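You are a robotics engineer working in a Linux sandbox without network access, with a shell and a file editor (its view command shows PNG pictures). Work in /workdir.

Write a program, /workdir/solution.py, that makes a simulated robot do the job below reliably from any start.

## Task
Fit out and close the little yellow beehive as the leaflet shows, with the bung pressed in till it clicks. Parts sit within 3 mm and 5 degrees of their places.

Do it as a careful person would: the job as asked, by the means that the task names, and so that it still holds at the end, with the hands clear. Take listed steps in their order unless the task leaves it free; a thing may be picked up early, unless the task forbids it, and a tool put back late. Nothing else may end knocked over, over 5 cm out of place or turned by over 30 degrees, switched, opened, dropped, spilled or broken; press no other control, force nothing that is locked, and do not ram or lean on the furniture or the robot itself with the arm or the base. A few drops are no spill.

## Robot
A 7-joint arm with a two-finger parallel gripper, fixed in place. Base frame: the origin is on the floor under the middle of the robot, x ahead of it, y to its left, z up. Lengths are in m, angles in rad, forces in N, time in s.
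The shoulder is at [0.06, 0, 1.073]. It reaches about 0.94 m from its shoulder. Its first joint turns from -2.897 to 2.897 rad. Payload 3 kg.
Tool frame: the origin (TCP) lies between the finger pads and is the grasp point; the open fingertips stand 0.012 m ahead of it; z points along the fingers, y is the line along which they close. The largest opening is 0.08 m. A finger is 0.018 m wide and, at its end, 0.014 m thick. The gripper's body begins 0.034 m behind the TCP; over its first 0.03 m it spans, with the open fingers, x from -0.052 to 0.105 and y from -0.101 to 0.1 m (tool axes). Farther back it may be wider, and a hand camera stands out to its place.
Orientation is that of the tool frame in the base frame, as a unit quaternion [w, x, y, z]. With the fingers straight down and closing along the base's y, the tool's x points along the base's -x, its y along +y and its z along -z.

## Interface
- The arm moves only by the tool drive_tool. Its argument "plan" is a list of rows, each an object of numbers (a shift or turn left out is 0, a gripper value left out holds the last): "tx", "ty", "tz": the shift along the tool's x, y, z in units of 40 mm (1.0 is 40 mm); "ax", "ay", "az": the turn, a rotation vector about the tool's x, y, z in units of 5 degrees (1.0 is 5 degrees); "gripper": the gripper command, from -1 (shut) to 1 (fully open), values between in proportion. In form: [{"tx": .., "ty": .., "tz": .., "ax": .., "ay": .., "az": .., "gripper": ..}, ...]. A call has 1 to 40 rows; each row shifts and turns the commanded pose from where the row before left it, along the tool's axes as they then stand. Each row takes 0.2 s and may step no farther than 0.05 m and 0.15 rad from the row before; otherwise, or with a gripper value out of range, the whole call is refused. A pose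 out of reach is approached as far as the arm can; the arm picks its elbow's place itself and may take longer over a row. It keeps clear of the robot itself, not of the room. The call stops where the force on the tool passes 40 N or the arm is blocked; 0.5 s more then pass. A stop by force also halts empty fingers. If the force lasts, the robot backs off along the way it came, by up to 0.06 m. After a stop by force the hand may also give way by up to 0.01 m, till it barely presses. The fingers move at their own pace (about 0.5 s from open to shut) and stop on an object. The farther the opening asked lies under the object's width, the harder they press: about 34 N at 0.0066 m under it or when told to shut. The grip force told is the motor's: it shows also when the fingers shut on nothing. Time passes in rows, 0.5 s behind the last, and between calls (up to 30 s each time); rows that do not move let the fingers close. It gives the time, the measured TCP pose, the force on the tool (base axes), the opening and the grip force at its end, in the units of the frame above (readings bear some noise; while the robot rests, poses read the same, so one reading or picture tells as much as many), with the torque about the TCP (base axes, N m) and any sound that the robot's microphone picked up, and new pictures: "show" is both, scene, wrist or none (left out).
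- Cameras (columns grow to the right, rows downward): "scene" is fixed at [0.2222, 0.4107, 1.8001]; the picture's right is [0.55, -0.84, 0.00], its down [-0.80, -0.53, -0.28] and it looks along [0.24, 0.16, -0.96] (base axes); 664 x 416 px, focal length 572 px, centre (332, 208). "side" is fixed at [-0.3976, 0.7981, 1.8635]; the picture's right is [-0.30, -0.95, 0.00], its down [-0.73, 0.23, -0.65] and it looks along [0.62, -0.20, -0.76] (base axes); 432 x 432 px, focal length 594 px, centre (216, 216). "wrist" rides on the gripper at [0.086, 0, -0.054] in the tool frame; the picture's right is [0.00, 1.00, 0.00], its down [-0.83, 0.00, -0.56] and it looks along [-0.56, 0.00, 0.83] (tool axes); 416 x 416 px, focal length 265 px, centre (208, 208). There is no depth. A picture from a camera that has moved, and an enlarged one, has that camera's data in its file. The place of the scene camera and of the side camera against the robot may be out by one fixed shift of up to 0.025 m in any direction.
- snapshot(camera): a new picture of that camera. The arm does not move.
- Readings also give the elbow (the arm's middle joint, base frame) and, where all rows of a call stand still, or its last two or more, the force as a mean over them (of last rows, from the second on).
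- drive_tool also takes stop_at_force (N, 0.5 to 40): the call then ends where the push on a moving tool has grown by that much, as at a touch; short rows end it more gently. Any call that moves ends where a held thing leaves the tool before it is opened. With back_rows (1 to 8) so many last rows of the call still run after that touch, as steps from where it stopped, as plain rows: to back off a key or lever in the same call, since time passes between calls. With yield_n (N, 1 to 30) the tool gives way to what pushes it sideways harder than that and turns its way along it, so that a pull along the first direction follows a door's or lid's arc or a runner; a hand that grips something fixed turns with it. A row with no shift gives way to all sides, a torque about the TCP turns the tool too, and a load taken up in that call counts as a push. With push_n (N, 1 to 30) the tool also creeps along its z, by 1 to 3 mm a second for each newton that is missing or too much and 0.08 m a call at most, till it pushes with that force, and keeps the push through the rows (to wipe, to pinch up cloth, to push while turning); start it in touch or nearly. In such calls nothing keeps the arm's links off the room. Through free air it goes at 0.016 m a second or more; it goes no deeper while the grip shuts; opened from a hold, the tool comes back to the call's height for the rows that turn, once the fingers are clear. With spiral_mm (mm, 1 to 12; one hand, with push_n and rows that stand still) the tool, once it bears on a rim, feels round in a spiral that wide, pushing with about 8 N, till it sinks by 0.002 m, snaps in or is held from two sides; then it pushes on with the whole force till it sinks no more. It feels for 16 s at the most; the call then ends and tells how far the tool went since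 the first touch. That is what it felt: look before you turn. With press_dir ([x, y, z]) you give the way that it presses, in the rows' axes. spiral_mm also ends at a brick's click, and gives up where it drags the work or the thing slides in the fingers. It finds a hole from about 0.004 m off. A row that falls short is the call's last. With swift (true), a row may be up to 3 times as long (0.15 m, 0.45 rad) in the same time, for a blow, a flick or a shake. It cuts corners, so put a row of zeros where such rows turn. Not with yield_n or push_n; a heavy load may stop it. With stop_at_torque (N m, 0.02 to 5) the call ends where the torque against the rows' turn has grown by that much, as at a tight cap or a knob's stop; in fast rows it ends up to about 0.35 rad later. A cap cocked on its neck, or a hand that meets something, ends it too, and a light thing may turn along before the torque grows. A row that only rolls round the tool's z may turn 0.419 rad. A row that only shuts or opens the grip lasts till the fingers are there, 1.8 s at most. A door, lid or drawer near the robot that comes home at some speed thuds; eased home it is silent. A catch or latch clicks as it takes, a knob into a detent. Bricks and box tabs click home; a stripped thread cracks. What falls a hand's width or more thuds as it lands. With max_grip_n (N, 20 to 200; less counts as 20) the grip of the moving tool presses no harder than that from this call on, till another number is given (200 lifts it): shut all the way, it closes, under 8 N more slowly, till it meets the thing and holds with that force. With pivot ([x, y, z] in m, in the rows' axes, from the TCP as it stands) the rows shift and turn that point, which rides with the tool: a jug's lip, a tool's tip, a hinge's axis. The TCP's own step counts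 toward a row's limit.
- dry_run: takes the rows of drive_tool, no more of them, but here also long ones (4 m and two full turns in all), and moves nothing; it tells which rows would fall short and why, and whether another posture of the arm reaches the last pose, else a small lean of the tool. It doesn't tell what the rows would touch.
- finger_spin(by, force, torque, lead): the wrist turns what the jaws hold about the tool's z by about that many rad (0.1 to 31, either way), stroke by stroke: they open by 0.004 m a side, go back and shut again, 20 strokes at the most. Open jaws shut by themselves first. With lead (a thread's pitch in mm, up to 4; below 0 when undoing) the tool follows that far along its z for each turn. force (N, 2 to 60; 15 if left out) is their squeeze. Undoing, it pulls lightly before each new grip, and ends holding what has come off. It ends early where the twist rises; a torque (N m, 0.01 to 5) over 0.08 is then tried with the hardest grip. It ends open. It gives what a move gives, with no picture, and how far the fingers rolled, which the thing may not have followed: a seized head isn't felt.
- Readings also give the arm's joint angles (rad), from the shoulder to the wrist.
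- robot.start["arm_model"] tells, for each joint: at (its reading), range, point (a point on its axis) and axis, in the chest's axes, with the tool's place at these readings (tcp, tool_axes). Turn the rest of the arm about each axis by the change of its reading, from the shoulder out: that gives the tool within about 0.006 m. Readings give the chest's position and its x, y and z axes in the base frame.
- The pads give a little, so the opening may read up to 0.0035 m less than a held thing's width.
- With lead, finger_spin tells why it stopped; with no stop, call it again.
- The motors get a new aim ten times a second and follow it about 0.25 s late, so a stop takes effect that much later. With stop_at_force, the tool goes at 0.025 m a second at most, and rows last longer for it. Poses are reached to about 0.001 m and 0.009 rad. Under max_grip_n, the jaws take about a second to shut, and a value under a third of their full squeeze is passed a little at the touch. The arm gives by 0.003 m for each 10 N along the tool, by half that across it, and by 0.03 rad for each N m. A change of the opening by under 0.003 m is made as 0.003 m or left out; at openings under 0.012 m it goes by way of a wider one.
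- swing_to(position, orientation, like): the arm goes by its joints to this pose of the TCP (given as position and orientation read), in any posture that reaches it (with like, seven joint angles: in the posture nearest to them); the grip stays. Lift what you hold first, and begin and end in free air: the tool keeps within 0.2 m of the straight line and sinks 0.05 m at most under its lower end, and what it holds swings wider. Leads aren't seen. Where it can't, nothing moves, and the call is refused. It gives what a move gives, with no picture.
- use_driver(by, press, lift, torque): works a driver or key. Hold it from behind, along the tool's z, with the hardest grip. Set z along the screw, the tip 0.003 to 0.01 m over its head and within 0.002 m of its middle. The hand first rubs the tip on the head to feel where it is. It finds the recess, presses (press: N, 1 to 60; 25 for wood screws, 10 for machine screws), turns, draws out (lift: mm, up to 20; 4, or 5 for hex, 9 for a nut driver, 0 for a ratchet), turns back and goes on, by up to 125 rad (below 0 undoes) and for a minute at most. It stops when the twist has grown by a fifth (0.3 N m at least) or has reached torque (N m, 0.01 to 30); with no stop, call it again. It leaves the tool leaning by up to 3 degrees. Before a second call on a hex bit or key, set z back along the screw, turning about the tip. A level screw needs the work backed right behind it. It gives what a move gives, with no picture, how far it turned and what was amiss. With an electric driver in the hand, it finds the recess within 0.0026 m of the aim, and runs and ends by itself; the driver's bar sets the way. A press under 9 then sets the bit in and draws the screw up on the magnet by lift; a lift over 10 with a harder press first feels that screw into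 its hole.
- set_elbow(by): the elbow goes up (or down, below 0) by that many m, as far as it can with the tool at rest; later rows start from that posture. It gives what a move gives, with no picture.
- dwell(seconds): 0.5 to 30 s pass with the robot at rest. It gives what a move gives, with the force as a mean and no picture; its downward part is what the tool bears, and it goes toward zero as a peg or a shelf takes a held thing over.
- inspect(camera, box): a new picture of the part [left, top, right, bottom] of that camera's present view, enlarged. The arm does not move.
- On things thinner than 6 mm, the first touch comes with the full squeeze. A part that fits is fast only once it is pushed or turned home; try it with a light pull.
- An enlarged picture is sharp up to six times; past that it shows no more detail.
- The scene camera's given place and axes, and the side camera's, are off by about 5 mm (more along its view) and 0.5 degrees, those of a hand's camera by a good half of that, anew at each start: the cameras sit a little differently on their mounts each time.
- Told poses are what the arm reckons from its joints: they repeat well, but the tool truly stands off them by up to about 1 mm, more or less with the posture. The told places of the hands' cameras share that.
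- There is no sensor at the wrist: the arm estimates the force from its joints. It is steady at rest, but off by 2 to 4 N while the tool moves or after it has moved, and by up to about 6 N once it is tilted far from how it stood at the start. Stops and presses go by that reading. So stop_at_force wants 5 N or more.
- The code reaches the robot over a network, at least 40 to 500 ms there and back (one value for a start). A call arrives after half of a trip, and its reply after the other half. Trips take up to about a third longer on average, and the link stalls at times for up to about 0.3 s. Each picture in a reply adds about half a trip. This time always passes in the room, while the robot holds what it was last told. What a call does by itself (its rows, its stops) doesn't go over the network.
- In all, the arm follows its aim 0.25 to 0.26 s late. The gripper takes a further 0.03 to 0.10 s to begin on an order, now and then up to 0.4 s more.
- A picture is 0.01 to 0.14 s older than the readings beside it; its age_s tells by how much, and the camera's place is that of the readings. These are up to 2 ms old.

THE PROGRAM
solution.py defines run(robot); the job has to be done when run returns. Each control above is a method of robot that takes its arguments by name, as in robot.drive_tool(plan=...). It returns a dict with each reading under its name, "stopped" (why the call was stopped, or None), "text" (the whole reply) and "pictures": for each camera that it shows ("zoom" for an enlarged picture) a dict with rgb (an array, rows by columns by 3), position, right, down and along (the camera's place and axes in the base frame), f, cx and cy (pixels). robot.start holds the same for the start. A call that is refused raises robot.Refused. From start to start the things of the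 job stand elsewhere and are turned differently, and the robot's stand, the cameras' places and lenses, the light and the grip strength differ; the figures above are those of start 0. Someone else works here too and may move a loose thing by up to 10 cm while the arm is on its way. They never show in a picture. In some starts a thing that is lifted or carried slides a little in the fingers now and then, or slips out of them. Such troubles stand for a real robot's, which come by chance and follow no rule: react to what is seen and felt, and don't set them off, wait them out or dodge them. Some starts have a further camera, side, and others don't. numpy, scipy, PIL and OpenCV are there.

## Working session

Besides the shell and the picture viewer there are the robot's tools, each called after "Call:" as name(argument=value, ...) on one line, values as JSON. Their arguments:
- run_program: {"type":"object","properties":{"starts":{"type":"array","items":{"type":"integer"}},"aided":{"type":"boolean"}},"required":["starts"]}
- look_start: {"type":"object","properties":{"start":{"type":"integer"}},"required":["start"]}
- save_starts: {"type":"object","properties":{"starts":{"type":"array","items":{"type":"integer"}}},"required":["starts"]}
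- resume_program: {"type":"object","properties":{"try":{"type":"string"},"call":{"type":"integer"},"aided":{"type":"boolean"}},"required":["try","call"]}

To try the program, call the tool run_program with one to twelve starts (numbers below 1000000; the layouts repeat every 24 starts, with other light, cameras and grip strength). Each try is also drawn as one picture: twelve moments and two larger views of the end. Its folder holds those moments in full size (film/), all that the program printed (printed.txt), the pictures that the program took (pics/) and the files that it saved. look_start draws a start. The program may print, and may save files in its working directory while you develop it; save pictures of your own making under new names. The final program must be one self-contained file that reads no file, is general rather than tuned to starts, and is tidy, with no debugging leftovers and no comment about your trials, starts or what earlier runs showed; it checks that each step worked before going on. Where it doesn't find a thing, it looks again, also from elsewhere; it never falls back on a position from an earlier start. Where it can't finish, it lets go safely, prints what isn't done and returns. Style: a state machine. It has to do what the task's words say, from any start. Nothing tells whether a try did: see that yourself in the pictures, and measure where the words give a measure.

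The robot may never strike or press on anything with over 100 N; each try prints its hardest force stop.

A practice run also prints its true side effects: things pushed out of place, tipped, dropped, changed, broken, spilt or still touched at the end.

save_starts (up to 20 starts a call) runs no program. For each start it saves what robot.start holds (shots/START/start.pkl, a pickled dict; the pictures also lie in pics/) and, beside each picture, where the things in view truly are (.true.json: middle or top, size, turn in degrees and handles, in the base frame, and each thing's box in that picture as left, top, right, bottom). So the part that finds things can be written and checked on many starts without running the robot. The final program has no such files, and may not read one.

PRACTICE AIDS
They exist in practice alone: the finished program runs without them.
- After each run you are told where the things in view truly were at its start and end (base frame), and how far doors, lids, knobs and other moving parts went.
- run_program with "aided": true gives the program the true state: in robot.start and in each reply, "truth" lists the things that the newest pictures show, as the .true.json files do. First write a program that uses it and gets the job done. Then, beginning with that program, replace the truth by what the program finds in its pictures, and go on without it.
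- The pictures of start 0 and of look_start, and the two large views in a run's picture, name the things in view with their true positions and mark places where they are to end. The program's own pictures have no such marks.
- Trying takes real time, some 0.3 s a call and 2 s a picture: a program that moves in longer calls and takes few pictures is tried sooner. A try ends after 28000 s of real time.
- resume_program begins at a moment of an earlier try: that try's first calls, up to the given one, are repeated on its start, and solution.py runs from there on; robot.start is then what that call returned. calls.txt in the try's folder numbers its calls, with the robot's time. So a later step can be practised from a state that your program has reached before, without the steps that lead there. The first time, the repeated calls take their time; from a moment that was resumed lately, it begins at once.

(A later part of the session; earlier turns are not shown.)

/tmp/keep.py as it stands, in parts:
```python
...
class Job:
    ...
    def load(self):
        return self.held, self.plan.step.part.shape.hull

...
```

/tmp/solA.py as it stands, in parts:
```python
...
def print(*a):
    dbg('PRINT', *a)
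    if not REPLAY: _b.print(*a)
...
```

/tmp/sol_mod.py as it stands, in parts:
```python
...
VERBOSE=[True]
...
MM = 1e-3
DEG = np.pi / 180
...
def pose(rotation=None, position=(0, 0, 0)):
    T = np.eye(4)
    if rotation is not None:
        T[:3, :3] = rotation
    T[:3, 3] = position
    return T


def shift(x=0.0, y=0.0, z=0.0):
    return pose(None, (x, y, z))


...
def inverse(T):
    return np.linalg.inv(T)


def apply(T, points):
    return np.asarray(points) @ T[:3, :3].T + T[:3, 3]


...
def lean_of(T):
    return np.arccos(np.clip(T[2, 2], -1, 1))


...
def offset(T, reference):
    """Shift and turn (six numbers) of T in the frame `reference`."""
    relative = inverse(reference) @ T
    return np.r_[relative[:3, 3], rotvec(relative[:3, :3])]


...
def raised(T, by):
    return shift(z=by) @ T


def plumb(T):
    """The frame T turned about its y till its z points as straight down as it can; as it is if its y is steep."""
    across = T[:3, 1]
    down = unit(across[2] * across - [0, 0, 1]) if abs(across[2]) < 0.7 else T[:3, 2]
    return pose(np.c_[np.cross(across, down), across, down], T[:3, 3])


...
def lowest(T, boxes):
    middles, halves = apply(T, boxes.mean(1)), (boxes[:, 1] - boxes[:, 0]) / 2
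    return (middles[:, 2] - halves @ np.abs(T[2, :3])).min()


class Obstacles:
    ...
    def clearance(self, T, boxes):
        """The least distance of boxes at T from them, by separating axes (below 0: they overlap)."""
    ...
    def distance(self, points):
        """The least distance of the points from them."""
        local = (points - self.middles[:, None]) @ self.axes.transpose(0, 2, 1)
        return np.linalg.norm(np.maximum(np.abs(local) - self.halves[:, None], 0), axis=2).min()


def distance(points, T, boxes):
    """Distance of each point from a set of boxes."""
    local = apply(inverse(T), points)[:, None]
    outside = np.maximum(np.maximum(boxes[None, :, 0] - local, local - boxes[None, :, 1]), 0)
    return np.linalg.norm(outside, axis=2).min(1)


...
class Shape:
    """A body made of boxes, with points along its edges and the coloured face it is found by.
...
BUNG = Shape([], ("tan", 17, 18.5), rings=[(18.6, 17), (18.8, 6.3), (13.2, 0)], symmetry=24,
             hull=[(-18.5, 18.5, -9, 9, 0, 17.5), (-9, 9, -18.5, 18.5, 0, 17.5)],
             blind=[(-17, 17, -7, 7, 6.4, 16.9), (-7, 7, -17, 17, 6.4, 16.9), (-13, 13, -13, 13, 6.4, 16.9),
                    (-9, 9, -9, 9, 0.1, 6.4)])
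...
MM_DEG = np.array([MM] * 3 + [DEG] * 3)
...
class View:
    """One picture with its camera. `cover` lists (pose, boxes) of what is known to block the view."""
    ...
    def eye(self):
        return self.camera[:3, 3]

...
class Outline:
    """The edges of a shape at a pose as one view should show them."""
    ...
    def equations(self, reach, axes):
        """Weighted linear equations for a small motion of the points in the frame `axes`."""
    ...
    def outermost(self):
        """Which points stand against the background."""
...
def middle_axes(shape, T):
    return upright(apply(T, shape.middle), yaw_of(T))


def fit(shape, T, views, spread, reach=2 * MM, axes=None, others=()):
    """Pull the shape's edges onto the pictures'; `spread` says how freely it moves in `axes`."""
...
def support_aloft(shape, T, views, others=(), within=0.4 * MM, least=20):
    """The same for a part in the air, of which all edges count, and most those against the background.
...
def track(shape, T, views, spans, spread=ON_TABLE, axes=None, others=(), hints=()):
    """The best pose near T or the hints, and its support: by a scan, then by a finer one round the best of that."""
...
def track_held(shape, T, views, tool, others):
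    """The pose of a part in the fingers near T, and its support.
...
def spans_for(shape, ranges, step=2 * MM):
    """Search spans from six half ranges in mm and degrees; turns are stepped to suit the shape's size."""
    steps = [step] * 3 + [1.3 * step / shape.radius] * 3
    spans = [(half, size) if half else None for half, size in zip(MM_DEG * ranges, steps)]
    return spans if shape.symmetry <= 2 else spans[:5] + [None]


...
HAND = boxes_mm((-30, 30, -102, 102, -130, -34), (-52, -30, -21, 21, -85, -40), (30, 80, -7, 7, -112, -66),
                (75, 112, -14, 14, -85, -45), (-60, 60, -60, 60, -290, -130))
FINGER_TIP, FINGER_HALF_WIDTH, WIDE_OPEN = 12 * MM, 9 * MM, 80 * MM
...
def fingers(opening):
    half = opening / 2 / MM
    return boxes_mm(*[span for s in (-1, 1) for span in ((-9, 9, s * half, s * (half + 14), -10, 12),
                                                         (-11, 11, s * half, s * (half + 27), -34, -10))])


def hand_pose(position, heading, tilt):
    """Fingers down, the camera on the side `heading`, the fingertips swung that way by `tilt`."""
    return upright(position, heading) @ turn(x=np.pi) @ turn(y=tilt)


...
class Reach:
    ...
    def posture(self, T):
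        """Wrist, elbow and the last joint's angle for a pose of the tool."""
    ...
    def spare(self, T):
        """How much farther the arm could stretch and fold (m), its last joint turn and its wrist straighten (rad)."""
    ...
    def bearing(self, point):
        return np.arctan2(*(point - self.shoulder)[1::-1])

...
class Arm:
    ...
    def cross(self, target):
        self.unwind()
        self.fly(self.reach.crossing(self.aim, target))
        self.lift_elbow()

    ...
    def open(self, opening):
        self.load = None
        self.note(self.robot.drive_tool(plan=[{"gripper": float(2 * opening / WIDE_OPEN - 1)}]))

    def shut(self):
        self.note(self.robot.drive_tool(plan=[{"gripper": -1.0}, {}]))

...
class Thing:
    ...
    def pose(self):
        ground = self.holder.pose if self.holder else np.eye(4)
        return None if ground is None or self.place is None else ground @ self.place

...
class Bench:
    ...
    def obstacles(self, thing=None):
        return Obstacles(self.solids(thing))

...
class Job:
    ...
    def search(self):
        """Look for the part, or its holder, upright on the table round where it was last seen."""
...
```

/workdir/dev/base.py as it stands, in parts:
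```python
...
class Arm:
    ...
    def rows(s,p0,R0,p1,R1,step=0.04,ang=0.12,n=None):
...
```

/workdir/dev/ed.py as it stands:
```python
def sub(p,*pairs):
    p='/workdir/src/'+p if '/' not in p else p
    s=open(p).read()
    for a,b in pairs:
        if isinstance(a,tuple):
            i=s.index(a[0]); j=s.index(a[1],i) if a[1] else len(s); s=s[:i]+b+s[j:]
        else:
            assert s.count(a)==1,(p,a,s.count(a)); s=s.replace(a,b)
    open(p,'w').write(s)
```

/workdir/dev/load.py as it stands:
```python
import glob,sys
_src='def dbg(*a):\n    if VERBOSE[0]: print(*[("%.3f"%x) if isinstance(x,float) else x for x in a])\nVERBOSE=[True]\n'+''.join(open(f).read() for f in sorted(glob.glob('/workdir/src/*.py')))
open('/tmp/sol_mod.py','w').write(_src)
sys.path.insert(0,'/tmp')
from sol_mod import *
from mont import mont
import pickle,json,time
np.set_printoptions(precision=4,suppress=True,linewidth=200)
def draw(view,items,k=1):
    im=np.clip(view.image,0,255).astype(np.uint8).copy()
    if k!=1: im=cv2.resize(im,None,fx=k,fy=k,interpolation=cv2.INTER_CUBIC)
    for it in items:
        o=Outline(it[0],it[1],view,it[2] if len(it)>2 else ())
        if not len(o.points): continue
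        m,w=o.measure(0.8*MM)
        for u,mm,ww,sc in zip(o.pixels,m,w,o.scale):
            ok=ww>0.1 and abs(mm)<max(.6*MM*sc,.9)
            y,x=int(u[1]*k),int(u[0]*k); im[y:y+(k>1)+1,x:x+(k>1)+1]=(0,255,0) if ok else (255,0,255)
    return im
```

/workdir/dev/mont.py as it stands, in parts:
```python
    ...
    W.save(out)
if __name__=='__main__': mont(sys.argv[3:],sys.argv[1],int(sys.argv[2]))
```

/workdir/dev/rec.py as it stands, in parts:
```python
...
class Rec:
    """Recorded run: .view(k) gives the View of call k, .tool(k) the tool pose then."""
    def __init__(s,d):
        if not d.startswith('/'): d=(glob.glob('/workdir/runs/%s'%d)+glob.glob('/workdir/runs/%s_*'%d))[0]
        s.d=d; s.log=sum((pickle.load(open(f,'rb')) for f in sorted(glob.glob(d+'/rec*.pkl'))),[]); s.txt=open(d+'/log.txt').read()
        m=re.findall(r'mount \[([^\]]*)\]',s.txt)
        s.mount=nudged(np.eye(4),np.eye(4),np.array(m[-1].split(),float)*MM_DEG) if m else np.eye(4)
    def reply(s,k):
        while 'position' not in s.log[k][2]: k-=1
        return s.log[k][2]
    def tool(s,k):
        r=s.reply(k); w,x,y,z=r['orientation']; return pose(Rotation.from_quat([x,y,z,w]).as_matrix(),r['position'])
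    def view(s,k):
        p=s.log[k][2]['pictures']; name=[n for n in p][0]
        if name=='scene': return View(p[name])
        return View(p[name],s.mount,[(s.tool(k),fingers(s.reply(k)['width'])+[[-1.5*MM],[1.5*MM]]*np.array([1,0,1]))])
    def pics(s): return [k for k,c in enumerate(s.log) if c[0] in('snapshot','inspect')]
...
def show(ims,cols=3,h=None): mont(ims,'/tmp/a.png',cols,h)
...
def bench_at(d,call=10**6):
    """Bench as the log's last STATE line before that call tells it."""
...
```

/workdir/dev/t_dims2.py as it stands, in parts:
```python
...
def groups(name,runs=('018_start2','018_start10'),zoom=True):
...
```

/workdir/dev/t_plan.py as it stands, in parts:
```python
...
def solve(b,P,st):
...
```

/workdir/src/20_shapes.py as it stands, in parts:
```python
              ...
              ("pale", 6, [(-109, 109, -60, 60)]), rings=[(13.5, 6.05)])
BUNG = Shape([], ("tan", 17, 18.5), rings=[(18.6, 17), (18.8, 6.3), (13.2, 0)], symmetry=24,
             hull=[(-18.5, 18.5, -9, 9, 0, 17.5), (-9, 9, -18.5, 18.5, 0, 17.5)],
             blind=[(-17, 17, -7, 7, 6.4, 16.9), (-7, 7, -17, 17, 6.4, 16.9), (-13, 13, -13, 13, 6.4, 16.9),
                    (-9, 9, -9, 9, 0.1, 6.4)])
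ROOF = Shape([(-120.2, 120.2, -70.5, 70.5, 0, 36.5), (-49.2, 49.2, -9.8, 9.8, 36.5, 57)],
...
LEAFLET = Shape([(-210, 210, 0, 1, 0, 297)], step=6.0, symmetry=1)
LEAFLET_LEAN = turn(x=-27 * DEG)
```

View /tmp/a.png

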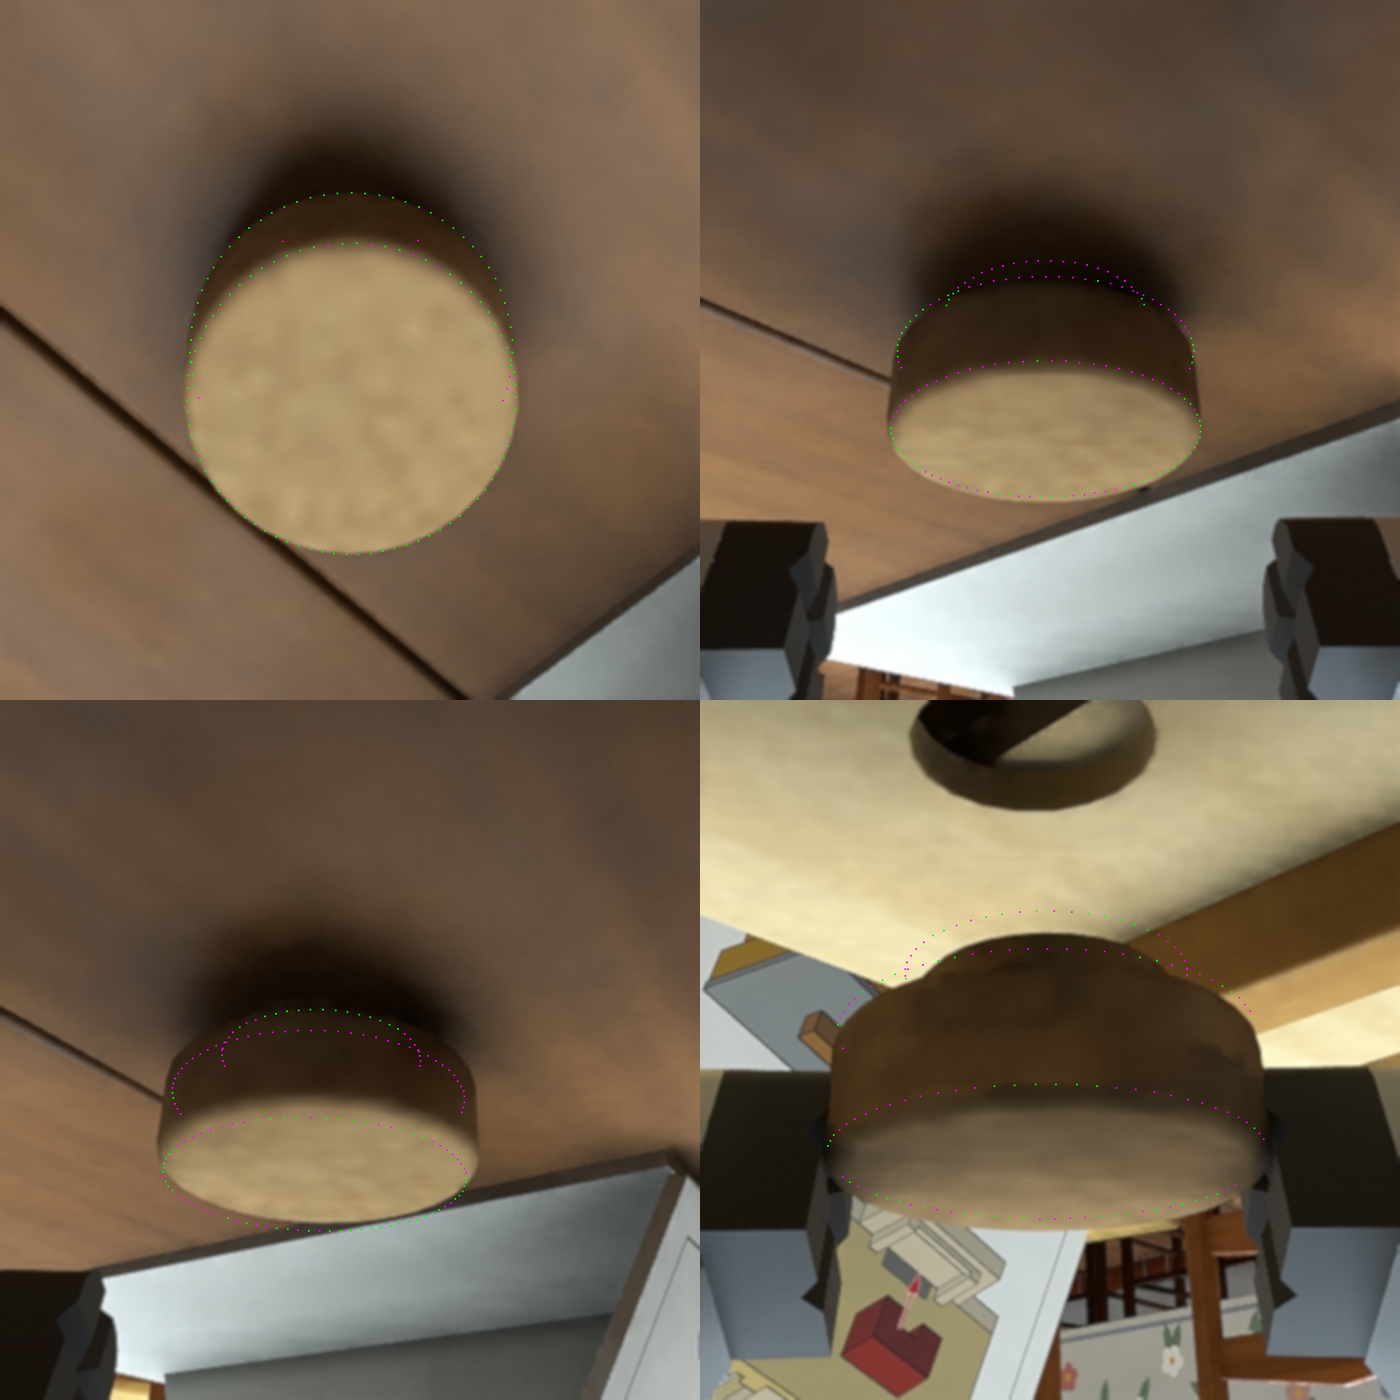

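```bash
cd /workdir/dev && cat > t_bungdata.py <<'E'
from rec import *
import os
VERBOSE[0]=False
D=[]
for d in sorted(glob.glob('/workdir/runs/0[3-5]*')):
    if not os.path.exists(d+'/log.txt') or not glob.glob(d+'/rec*.pkl'): continue
    txt=open(d+'/log.txt').read()
    m=re.search(r'\[(\d+)\] == GRASP bung\n(?:(?!==).*\n)*?\[(\d+)\] shut.*\n\[\d+\] == CARRY bung\n.*\n\[(\d+)\] == INSERT bung',txt)
    if not m: continue
    g,s,i=map(int,m.groups())
    try: b=bench_at(os.path.basename(d),g)
    except Exception as e: continue
    R=Rec(d); pics=R.pics()
    if b.bung.pose is None or g not in pics: continue
    T,bk=track(BUNG,b.bung.pose,[R.view(g)],spans_for(BUNG,(10,10,0,0,0,0)),MM_DEG*[5,5,.01,.01,.01,5])
    if bk<0.8: continue
    T[2,3]=b.floor
    nx=[k for k in pics if k>g][0]; h=[k for k in pics if k>i][:2]
    P=lambda k:dict(pic=list(R.log[k][2]['pictures'].values())[0],tool=R.tool(k),width=R.reply(k)['width'])
    D.append(dict(run=os.path.basename(d),T=T,mount=R.mount,top=P(g),close=P(nx),held=[P(k) for k in h],shut=R.tool(s),call=i))
    print(os.path.basename(d),g,round(np.arcsin(R.tool(s)[2,0])/DEG),T[:3,3],flush=True)
pickle.dump(D,open('bung.pkl','wb'))
E
python t_bungdata.py
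```

```text
032_start37 396 0 [0.7055 0.3482 0.7397]
033_start2 403 -4 [0.6489 0.2891 0.7397]
033_start38 472 -4 [0.1802 0.7666 0.7392]
033_start39 477 -8 [0.7889 0.3013 0.7398]
034_start10 411 16 [0.4033 0.7368 0.739 ]
034_start11 438 -8 [0.7911 0.3431 0.7407]
034_start12 378 1 [0.7628 0.2817 0.7385]
034_start36 485 -20 [0.7645 0.2803 0.7403]
034_start4 579 -8 [0.173  0.7703 0.7399]
034_start6 539 0 [0.4368 0.2474 0.7389]
035_start10 465 16 [0.4033 0.7371 0.7388]
035_start49 370 0 [0.2722 0.7204 0.7408]
035_start53 535 0 [ 0.6171 -0.242   0.7395]
035_start55 374 0 [0.6562 0.0654 0.7393]
035_start56 420 0 [0.5679 0.2711 0.7396]
035_start57 431 0 [ 0.7396 -0.0276  0.7399]
036_start48 746 0 [0.5855 0.2359 0.7402]
036_start60 519 -20 [0.7637 0.2824 0.7398]
038_start62 12 0 [0.2832 0.7365 0.7391]
039_start78 621 -2 [0.4377 0.2479 0.7393]
039_start79 534 0 [0.6556 0.0646 0.7394]
039_start81 557 1 [ 0.7405 -0.0285  0.7396]
040_start100 420 -8 [0.174  0.7701 0.7391]
040_start101 685 0 [ 0.6166 -0.2412  0.7393]
040_start96 426 0 [0.5863 0.2353 0.7394]
040_start98 378 -4 [0.6498 0.2886 0.74  ]
040_start99 395 16 [0.7907 0.3676 0.7387]
041_start102 604 0 [0.4374 0.2477 0.739 ]
041_start103 553 0 [0.6563 0.0643 0.7395]
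041_start104 421 0 [0.5672 0.271  0.7395]
041_start105 478 0 [ 0.7388 -0.029   0.739 ]
041_start106 407 16 [0.4039 0.7359 0.7396]
041_start107 391 -8 [0.792  0.3433 0.7405]
041_start97 401 0 [0.2711 0.721  0.7405]
042_start102 521 0 [0.4374 0.2478 0.7391]
042_start103 692 0 [0.6566 0.0644 0.7396]
042_start108 381 0 [0.7644 0.2817 0.74  ]
042_start109 421 0 [0.7052 0.3486 0.7392]
042_start110 441 -4 [0.1804 0.7654 0.7393]
042_start111 398 -8 [0.788  0.302  0.7405]
049_start111 12 -12 [0.788  0.302  0.7405]
051_start112 393 8 [0.2037 0.4788 0.7387]
051_start113 444 -20 [0.695  0.4642 0.7397]
051_start115 414 0 [0.6408 0.0316 0.7403]
053_start116 385 4 [0.3817 0.3235 0.7406]
053_start117 414 0 [0.6853 0.194  0.7392]
053_start118 435 -20 [0.766  0.4325 0.7395]
053_start119 390 0 [0.6533 0.1588 0.74  ]
```

```bash
cd /workdir/dev && cat > t_bung.py <<'E'
from rec import *
VERBOSE[0]=False
D=pickle.load(open('/workdir/dev/bung.pkl','rb'))
def V(d,p): return View(p['pic'],d['mount'],[(p['tool'],fingers(p['width']+2*MM)+[[-1.5*MM],[1.5*MM]]*np.array([1,0,1]))])
for d in D:
    d['vt'],d['vc'],d['vh']=V(d,d['top']),V(d,d['close']),[V(d,p) for p in d['held']]
    d['tilt']=round(np.arcsin(d['shut'][2,0])/DEG)
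    h=inverse(d['shut'])@d['T']; h[1,3]=0; d['H']=d['held'][0]['tool']@h
def mk(p):
    return Shape([], ("tan", 17, 18.5), rings=[tuple(p[0:2]),tuple(p[2:4]),tuple(p[4:6])], symmetry=24,
             hull=[(-18.5, 18.5, -9, 9, 0, 17.5), (-9, 9, -18.5, 18.5, 0, 17.5)],
             blind=[(-17, 17, -7, 7, p[3]+.1, p[1]-.1), (-7, 7, -17, 17, p[3]+.1, p[1]-.1), (-13, 13, -13, 13, p[3]+.1, p[1]-.1),
                    (-8, 8, -8, 8, p[5]+.1, p[3]+.1)])
def report(sh,verbose=True):
    E=[]
    for d in sorted(D,key=lambda d:d['tilt']):
        ax=plumb(d['shut'])[:3,:3]
        T0,b0=track(sh,d['T'],[d['vt']],spans_for(sh,(10,10,0,0,0,0)))
        T1,b1=track(sh,T0,[d['vc']],spans_for(sh,(10,10,0,0,0,0)))
        tool=d['held'][0]['tool']; h=inverse(d['shut'])@T1; h[1,3]=0
        G,b=track_held(sh,tool@h,d['vh'],tool,[])
        G,b=track_held(sh,G,d['vh'],tool,[])
        G,b=track_held(sh,G,d['vh'],tool,[])
        h=inverse(d['shut'])@T0; h[1,3]=0
        e=np.r_[(T1-T0)[:3,3]@ax/MM,(G-tool@h)[:3,3]@plumb(tool)[:3,:3]/MM,lean_of(G)/DEG,b0,b1,b]; E.append(e)
        if verbose: print(d['run'],d['tilt'],np.round(e,2))
    E=np.array(E); print('med',np.median(E,0).round(2),'mad',np.abs(E).mean(0).round(2))
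if __name__=='__main__':
    p=np.array([18.6,17.6,18.7,6.5,12.4,0.4])
    for it in range(5):
        sh=mk(p); N=np.eye(6)/(1*MM)**2; g=np.zeros(6)
        for d in D:
            for T,v,sp in ((d['T'],d['vt'],[5,5,.2,.01,.01,.01]),(d['T'],d['vc'],[.4,.4,.3,.01,.01,.01]),(d['H'],d['vh'][1],[.5,.5,.4,.5,.3,.01])):
                sp=MM_DEG*sp; P=fit(sh,T,[v],sp,1.5*MM); ax=middle_axes(sh,P)
                if support_aloft(sh,P,[v])<0.5: continue
                o=Outline(sh,P,v); rows,miss=o.equations(0.7*MM,ax); loc=apply(inverse(P),o.points)/MM
                ring=np.abs(loc[:,2:]-p[1::2]).argmin(1); rad=loc*[1,1,0]; rad/=np.linalg.norm(rad,axis=1,keepdims=True)
                J=np.zeros((len(miss),6)); J[np.arange(len(miss)),2*ring]=(rows[:,:3]*rad).sum(1); J[np.arange(len(miss)),2*ring+1]=rows[:,2]
                A=rows.T@rows+np.diag(1/sp**2); a=rows.T@miss-offset(P,T)/sp**2; B=J.T@rows
                N+=J.T@J-B@np.linalg.solve(A,B.T); g+=J.T@miss-B@np.linalg.solve(A,a)
        p=p+np.linalg.solve(N,g)/MM; print(p.round(2),flush=True)
    report(BUNG,False); report(mk(p))
E
python t_bung.py
```

```text
[18.61 17.58 18.71  6.76 12.41  0.46]
[18.62 17.56 18.72  6.96 12.4   0.52]
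[18.63 17.54 18.73  7.1  12.43  0.6 ]
[18.64 17.52 18.74  7.2  12.53  0.77]
[18.65 17.5  18.75  7.26 12.59  0.86]
med [-0.49  0.05 -0.01 -0.77  0.05 -0.44  0.38  0.99  0.88  0.69] mad [0.69 0.19 0.07 1.06 0.15 0.9  4.22 0.96 0.86 0.63]
034_start36 -20 [-0.42 -0.43  0.12 -1.35 -0.31  0.26  0.54  0.86  0.71  0.5 ]
036_start60 -20 [-0.64 -0.32  0.02  0.52  0.07 -0.87  0.46  0.9   0.89  0.58]
051_start113 -20 [-1.6   0.13  0.1  -1.59  0.01 -0.4   0.81  0.87  0.9   0.55]
053_start118 -20 [-0.07  0.07 -0.41 -0.17  0.13 -0.66  0.4   0.84  0.68  0.6 ]
049_start111 -12 [-0.55  0.38  0.06 -0.58 -0.04  0.23  0.46  0.85  0.78  0.53]
033_start39 -8 [-0.28  0.15  0.01 -0.3  -0.42 -0.03  0.45  0.82  0.82  0.64]
034_start11 -8 [ 0.38 -0.5   0.09  0.3   0.2   0.02  0.34  0.92  0.75  0.61]
034_start4 -8 [-0.63  0.21  0.12 -1.85 -0.24  0.4   2.24  1.    0.9   0.76]
040_start100 -8 [ 0.26 -0.03 -0.03 -0.77 -0.2  -0.13  0.31  1.    0.96  0.69]
041_start107 -8 [ 0.5   0.05 -0.25  0.26  0.12 -0.35  0.35  0.9   0.79  0.62]
042_start111 -8 [-0.99  0.45  0.03 -1.03  0.24 -0.3   0.46  0.8   0.82  0.61]
033_start2 -4 [ 0.01  0.17 -0.03 -0.25 -0.15 -0.02  0.31  0.95  0.88  0.62]
033_start38 -4 [-0.53  0.21 -0.04 -0.43  0.09 -0.43  0.23  1.    0.87  0.73]
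040_start98 -4 [ 0.12  0.26 -0.08 -0.02 -0.1  -0.57  0.16  0.99  0.88  0.71]
042_start110 -4 [-0.48  0.26  0.06 -0.53  0.1  -0.53  0.34  1.    0.86  0.73]
039_start78 -2 [-0.12  0.13  0.15 -0.28  0.04 -0.1   1.93  0.97  0.96  0.01]
032_start37 0 [-0.02  0.09  0.05  0.5   0.47 -1.12  0.61  0.96  0.64  0.83]
034_start6 0 [-0.01  0.07 -0.09  0.06 -0.03 -0.48  0.2   0.99  0.95  0.76]
035_start49 0 [-0.18  0.12  0.03 -0.44  0.23 -0.3   0.46  0.92  0.82  0.82]
035_start53 0 [-0.43  0.25  0.1  -0.32  0.44 -0.19  0.55  0.97  0.97  0.76]
035_start55 0 [-0.26  0.1   0.07 -0.3   0.    0.09  0.4   0.99  0.98  0.74]
035_start56 0 [-0.35 -0.1   0.26 -0.58  0.33 -0.09  0.51  0.99  0.97  0.71]
035_start57 0 [ 0.2   0.23  0.09  0.13  0.03 -0.77  0.31  1.    0.97  0.78]
036_start48 0 [-0.04 -0.36  0.09 -0.04  0.    0.09  0.12  1.    0.95  0.  ]
038_start62 0 [ -7.15  -0.42   0.01  -5.19  -0.19  -5.67 177.59   0.53   0.26   0.27]
039_start79 0 [ 0.1  -0.01  0.02  0.11 -0.08 -0.01  1.39  1.    0.78  0.08]
040_start101 0 [-0.14  0.07 -0.06 -0.02  0.03 -1.2   0.54  0.99  0.95  0.78]
040_start96 0 [-0.47 -0.13  0.11 -0.56 -0.14 -0.81  0.17  1.    0.92  0.63]
041_start102 0 [-0.2   0.06  0.09  0.08 -0.08 -0.2   0.51  1.    0.99  0.74]
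041_start103 0 [-0.07 -0.04  0.07 -0.14  0.27  0.06  0.55  1.    0.86  0.74]
041_start104 0 [-0.25 -0.38  0.17 -0.55  0.08 -0.59  0.28  1.    0.99  0.75]
041_start105 0 [-0.1  -0.2  -0.13 -0.1   0.31 -0.23  0.57  1.    0.88  0.72]
041_start97 0 [-0.41 -0.09  0.19 -0.38  0.36  0.35  0.3   0.92  0.79  0.75]
042_start102 0 [-0.39  0.21  0.16 -0.2   0.09 -0.41  0.43  1.    0.96  0.75]
042_start103 0 [ 0.02 -0.1   0.08 -0.34  0.37 -0.17  0.21  1.    0.87  0.71]
042_start108 0 [-0.37 -0.17  0.1  -0.31  0.09 -0.23  0.35  1.    0.95  0.79]
042_start109 0 [-0.67  0.02 -0.06 -0.85  0.09 -0.47  0.44  0.92  0.79  0.78]
051_start115 0 [-0.36  0.15  0.05 -0.41 -0.02  0.24  0.64  0.87  0.8   0.79]
053_start117 0 [-0.23 -0.15  0.17 -0.14 -0.03 -0.13  0.38  0.89  0.84  0.76]
053_start119 0 [-0.12 -0.06 -0.01 -0.41 -0.3  -0.48  0.41  0.89  0.54  0.82]
034_start12 1 [ 0.12  0.04  0.02 -0.42 -0.01  0.2   0.13  1.    0.85  0.78]
039_start81 1 [-0.2  -0.23  0.17 -1.17 -0.01 -3.44  2.57  0.94  0.91  0.14]
053_start116 4 [-0.03  0.06  0.16  0.21  0.03  0.02  0.43  1.    1.    0.72]
051_start112 8 [-0.26  0.24  0.07 -0.36 -0.25 -0.33  0.22  1.    1.    0.77]
034_start10 16 [-0.58  0.39  0.07 -0.91 -0.03  0.35  0.33  0.99  0.97  0.81]
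035_start10 16 [-0.38  0.49  0.09 -1.44 -0.15  1.04  1.07  0.99  0.96  0.79]
040_start99 16 [ 0.11  0.17  0.13 -0.28  0.1  -0.31  0.48  1.    1.    0.85]
041_start106 16 [-0.44 -0.03  0.04 -0.59  0.09  0.23  0.33  0.96  0.91  0.86]
med [-0.24  0.07  0.07 -0.33  0.03 -0.21  0.43  0.99  0.89  0.73] mad [0.46 0.19 0.1  0.58 0.15 0.53 4.24 0.95 0.86 0.66]
```

```bash
cd /workdir/dev && cat > /tmp/x.py <<'E'
from t_bung import *
sh=mk([18.65,17.5,18.75,7.26,12.59,0.86]); ims=[]
for d in D:
    if d['run'] in ('051_start113','053_start118','034_start36','042_start108','041_start106','042_start111'):
        G,b=track_held(sh,d['H'],d['vh'],d['held'][0]['tool'],[])
        ims.append(draw(d['vh'][1],[(sh,G)],2)[130:730,110:730])
show(ims,3,560)
E
PYTHONPATH=.:$PYTHONPATH python /tmp/x.py
```

```text
(no output)
```

View /tmp/a.png

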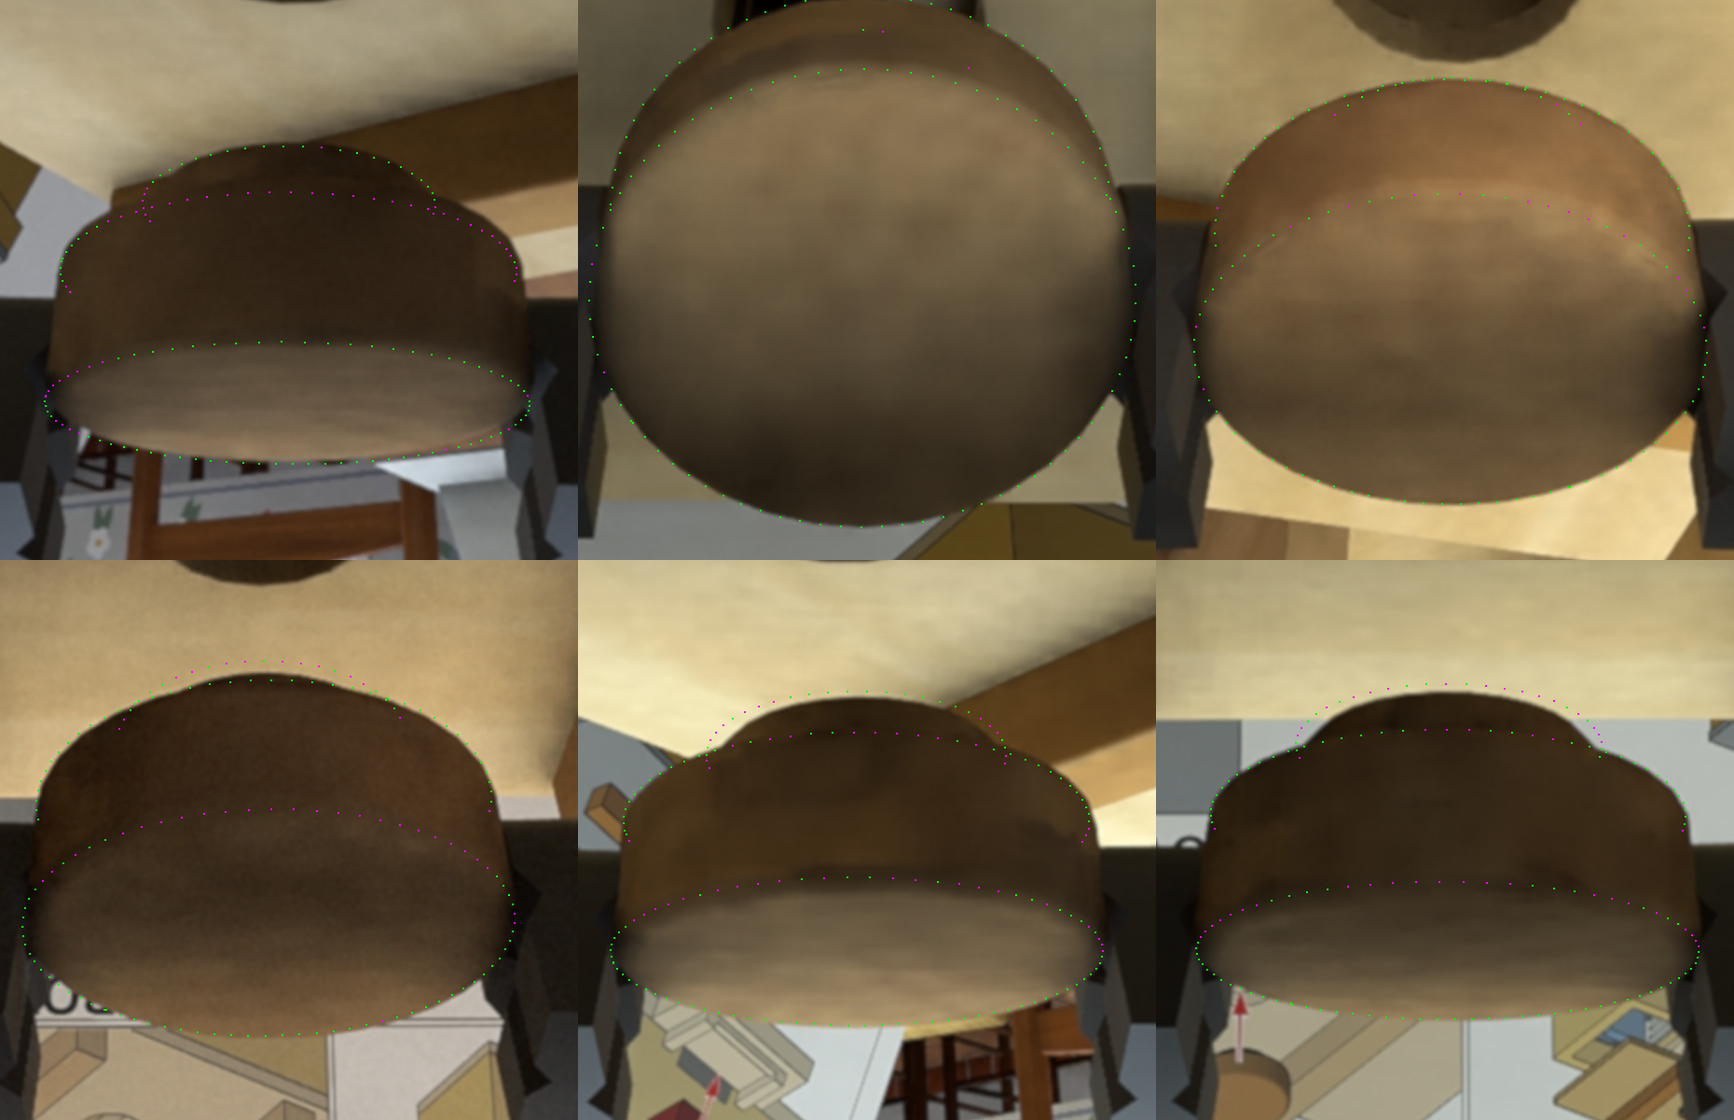

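```bash
cd /workdir/dev && python - <<'E'
s=open('t_bung.py').read()
s=s.replace("p=np.array([18.6,17.6,18.7,6.5,12.4,0.4])","p=np.array([18.65,17.5,18.75,7.3,11.9,1.2])")
s=s.replace("                J=np.zeros","                k=(o.outermost()|(ring==0))&((ring<2)|(v is d['vh'][1])); rows,miss,ring,rad=rows[k],miss[k],ring[k],rad[k]\n                J=np.zeros")
s=s.replace("report(BUNG,False); ","").replace("if verbose: print","if verbose and d['tilt']: print")
open('t_bung.py','w').write(s)
E
python t_bung.py
```

```text
[18.66 17.47 18.76  7.31 11.92  1.2 ]
[18.66 17.45 18.77  7.33 11.95  1.22]
[18.67 17.44 18.77  7.35 11.99  1.25]
[18.67 17.43 18.78  7.36 12.04  1.29]
[18.67 17.42 18.78  7.37 12.1   1.33]
034_start36 -20 [-0.21 -0.37 -0.01 -0.16 -0.07  0.09  0.57  0.77  0.73  0.48]
036_start60 -20 [-0.42 -0.29 -0.1  -0.31  0.16 -0.24  0.16  0.85  0.88  0.55]
051_start113 -20 [-1.65  0.12  0.08 -0.64  0.09 -0.6   0.67  0.82  0.9   0.51]
053_start118 -20 [-1.74  0.87  0.    0.09  0.16 -0.76  0.47  0.84  0.92  0.76]
049_start111 -12 [-0.42  0.38 -0.06 -0.39 -0.02  0.18  0.46  0.84  0.72  0.58]
033_start39 -8 [-0.09  0.17 -0.13 -0.18 -0.43 -0.13  0.5   0.82  0.81  0.7 ]
034_start11 -8 [ 0.45 -0.49  0.02  0.3   0.28 -0.09  0.2   0.91  0.76  0.69]
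034_start4 -8 [-0.56  0.21  0.09 -1.94 -0.23  0.33  2.1   1.    0.9   0.82]
040_start100 -8 [-0.5   0.01  0.   -0.54 -0.19 -0.29  0.39  1.    0.92  0.76]
041_start107 -8 [ 0.6   0.06 -0.34  0.39  0.09 -0.46  0.36  0.86  0.78  0.7 ]
042_start111 -8 [-0.82  0.2  -0.07 -0.85  0.2  -0.48  0.42  0.8   0.82  0.7 ]
033_start2 -4 [ 0.15  0.21 -0.16 -0.76 -0.18 -0.1   0.39  0.95  0.87  0.64]
033_start38 -4 [-0.4   0.21 -0.17 -0.39  0.05 -0.53  0.23  1.    0.91  0.7 ]
040_start98 -4 [ 0.19  0.23 -0.11  0.   -0.11 -0.62  0.27  0.96  0.88  0.75]
042_start110 -4 [-0.55  0.3   0.05 -0.44  0.13 -0.58  0.32  1.    0.87  0.76]
039_start78 -2 [-0.11  0.14  0.1  -0.27  0.04 -0.14  1.93  0.99  0.99  0.02]
034_start12 1 [ 0.17  0.08  0.04 -0.35  0.01  0.13  0.22  1.    0.89  0.77]
039_start81 1 [-0.19 -0.18  0.12 -1.16 -0.02 -3.48  2.58  0.92  0.89  0.14]
053_start116 4 [-0.03  0.07  0.12  0.31  0.01 -0.09  0.41  1.    1.    0.78]
051_start112 8 [-0.34  0.25  0.09 -0.3  -0.25 -0.44  0.26  1.    1.    0.84]
034_start10 16 [-0.68  0.41  0.11 -1.07 -0.03  0.42  0.4   0.99  0.96  0.8 ]
035_start10 16 [-0.45  0.49  0.11 -1.4  -0.15  0.95  1.05  0.99  0.96  0.8 ]
040_start99 16 [ 0.05  0.17  0.15 -0.38  0.1  -0.27  0.47  1.    1.    0.86]
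041_start106 16 [-0.44  0.    0.01 -0.57  0.09  0.16  0.31  0.96  0.88  0.86]
med [-0.2   0.07  0.01 -0.3   0.04 -0.24  0.43  0.99  0.89  0.75] mad [0.51 0.21 0.09 0.59 0.15 0.55 4.36 0.94 0.87 0.67]
```

```bash
cd /workdir/dev && python - <<'E'
from ed import sub
sub('20_shapes.py',("""rings=[(18.6, 17), (18.8, 6.3), (13.2, 0)]""","""rings=[(18.65, 17.5), (18.8, 7.3), (11.9, 1.2)]"""),
("""[(-17, 17, -7, 7, 6.4, 16.9), (-7, 7, -17, 17, 6.4, 16.9), (-13, 13, -13, 13, 6.4, 16.9),
                    (-9, 9, -9, 9, 0.1, 6.4)]""","""[(-17, 17, -7, 7, 7.4, 17.4), (-7, 7, -17, 17, 7.4, 17.4), (-13, 13, -13, 13, 7.4, 17.4),
                    (-8, 8, -8, 8, 1.3, 7.4)]"""))
E
cat > /tmp/x.py <<'E'
from rec import *
VERBOSE[0]=False
b=bench_at('051_start114'); r=b.arm.reach
ob=b.obstacles(b.bung); bearing=r.bearing(b.bung.pose[:3,3]); out=np.array([np.cos(bearing),np.sin(bearing),0]); side=np.cross([0,0,1],out)
for back,low in ((0,8),(5,6),(8,4),(11,3),(8,18)):
  for t in range(24,52,4):
    T=hand_pose(b.bung.pose[:3,3]+[0,0,0.0175]-back*MM*out,bearing,t*DEG)@shift(z=-FINGER_TIP/2); T=raised(T,b.floor+low*MM-lowest(T,fingers(0)[:1]))
    w,e,_=r.posture(T)
    print(back,low,t,np.round(r.spare(T)[0],3),round(ob.clearance(T,HAND),3),np.round(apply(inverse(b.leaflet.pose@shift(z=0.297)@inverse(LEAFLET_LEAN)),e),3),np.round(distance(e+np.outer([-.06,-.03,0,.03,.06],side),b.leaflet.pose,LEAFLET.hull),3),np.round((apply(T,(0.009,0,0.012))-b.bung.pose[:3,3])@np.c_[out,[0,0,1]]/MM,1))
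E
PYTHONPATH=.:$PYTHONPATH python /tmp/x.py
```

```text
0 8 24 -0.004 0.019 [0.03  0.035 0.023] [0.025 0.032 0.041 0.052 0.064] [10.7 15.3]
0 8 28 0.004 0.017 [0.031 0.032 0.049] [0.05  0.053 0.059 0.066 0.075] [10.8 16.5]
0 8 32 0.01 0.014 [0.032 0.032 0.06 ] [0.06  0.063 0.068 0.074 0.082] [10.8 17.5]
0 8 36 0.015 0.011 [0.032 0.032 0.064] [0.064 0.067 0.071 0.078 0.085] [10.8 18.6]
0 8 40 0.019 0.008 [0.032 0.032 0.064] [0.064 0.067 0.071 0.078 0.085] [10.8 19.6]
0 8 44 0.021 0.001 [0.032 0.032 0.06 ] [0.061 0.063 0.068 0.075 0.083] [10.6 20.5]
0 8 48 0.022 -0.011 [0.031 0.032 0.054] [0.055 0.058 0.063 0.07  0.078] [10.5 21.4]
5 6 24 0.0 0.017 [0.031 0.033 0.043] [0.044 0.048 0.054 0.062 0.072] [ 5.7 13.3]
5 6 28 0.008 0.015 [0.032 0.032 0.06 ] [0.06  0.063 0.068 0.074 0.082] [ 5.8 14.5]
5 6 32 0.014 0.012 [0.032 0.032 0.068] [0.068 0.07  0.075 0.081 0.088] [ 5.8 15.5]
5 6 36 0.019 0.009 [0.032 0.032 0.071] [0.071 0.073 0.078 0.083 0.091] [ 5.8 16.6]
5 6 40 0.023 0.006 [0.032 0.032 0.07 ] [0.07  0.072 0.077 0.083 0.09 ] [ 5.8 17.6]
5 6 44 0.025 -0.004 [0.032 0.032 0.066] [0.066 0.069 0.073 0.08  0.087] [ 5.6 18.5]
5 6 48 0.026 -0.016 [0.032 0.032 0.059] [0.06  0.063 0.067 0.074 0.082] [ 5.5 19.4]
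8 4 24 0.003 0.015 [0.031 0.032 0.05 ] [0.051 0.054 0.06  0.067 0.076] [ 2.7 11.3]
8 4 28 0.011 0.013 [0.032 0.032 0.065] [0.065 0.067 0.072 0.078 0.086] [ 2.8 12.5]
8 4 32 0.017 0.01 [0.032 0.032 0.071] [0.072 0.074 0.078 0.084 0.091] [ 2.8 13.5]
8 4 36 0.022 0.007 [0.032 0.032 0.074] [0.074 0.076 0.08  0.086 0.093] [ 2.8 14.6]
8 4 40 0.025 0.004 [0.032 0.032 0.072] [0.073 0.075 0.079 0.085 0.092] [ 2.8 15.6]
8 4 44 0.027 -0.008 [0.032 0.032 0.068] [0.069 0.071 0.075 0.081 0.089] [ 2.6 16.5]
8 4 48 0.028 -0.019 [0.032 0.032 0.062] [0.062 0.065 0.069 0.076 0.084] [ 2.5 17.4]
11 3 24 0.006 0.014 [0.032 0.032 0.058] [0.058 0.061 0.066 0.073 0.081] [-0.3 10.3]
11 3 28 0.013 0.012 [0.032 0.032 0.07 ] [0.07  0.072 0.077 0.083 0.09 ] [-0.2 11.5]
11 3 32 0.019 0.009 [0.032 0.032 0.076] [0.076 0.078 0.082 0.088 0.095] [-0.2 12.5]
11 3 36 0.024 0.006 [0.032 0.032 0.077] [0.078 0.08  0.084 0.089 0.096] [-0.2 13.6]
11 3 40 0.028 0.001 [0.032 0.032 0.076] [0.076 0.078 0.082 0.088 0.095] [-0.2 14.6]
11 3 44 0.03 -0.01 [0.032 0.032 0.072] [0.072 0.074 0.078 0.084 0.091] [-0.4 15.5]
11 3 48 0.03 -0.022 [0.032 0.032 0.065] [0.065 0.067 0.072 0.078 0.086] [-0.5 16.4]
8 18 24 0.006 0.029 [0.032 0.032 0.066] [0.066 0.068 0.073 0.079 0.087] [ 2.7 25.3]
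8 18 28 0.014 0.027 [0.032 0.032 0.078] [0.079 0.081 0.085 0.09  0.097] [ 2.8 26.5]
8 18 32 0.02 0.024 [0.031 0.032 0.085] [0.085 0.087 0.091 0.096 0.102] [ 2.8 27.5]
8 18 36 0.026 0.021 [0.031 0.032 0.087] [0.087 0.089 0.093 0.098 0.104] [ 2.8 28.6]
8 18 40 0.029 0.012 [0.031 0.032 0.086] [0.086 0.088 0.092 0.097 0.103] [ 2.8 29.6]
8 18 44 0.032 0.002 [0.031 0.032 0.082] [0.082 0.084 0.088 0.093 0.1  ] [ 2.6 30.5]
8 18 48 0.032 -0.009 [0.032 0.032 0.076] [0.076 0.078 0.082 0.088 0.095] [ 2.5 31.4]
```

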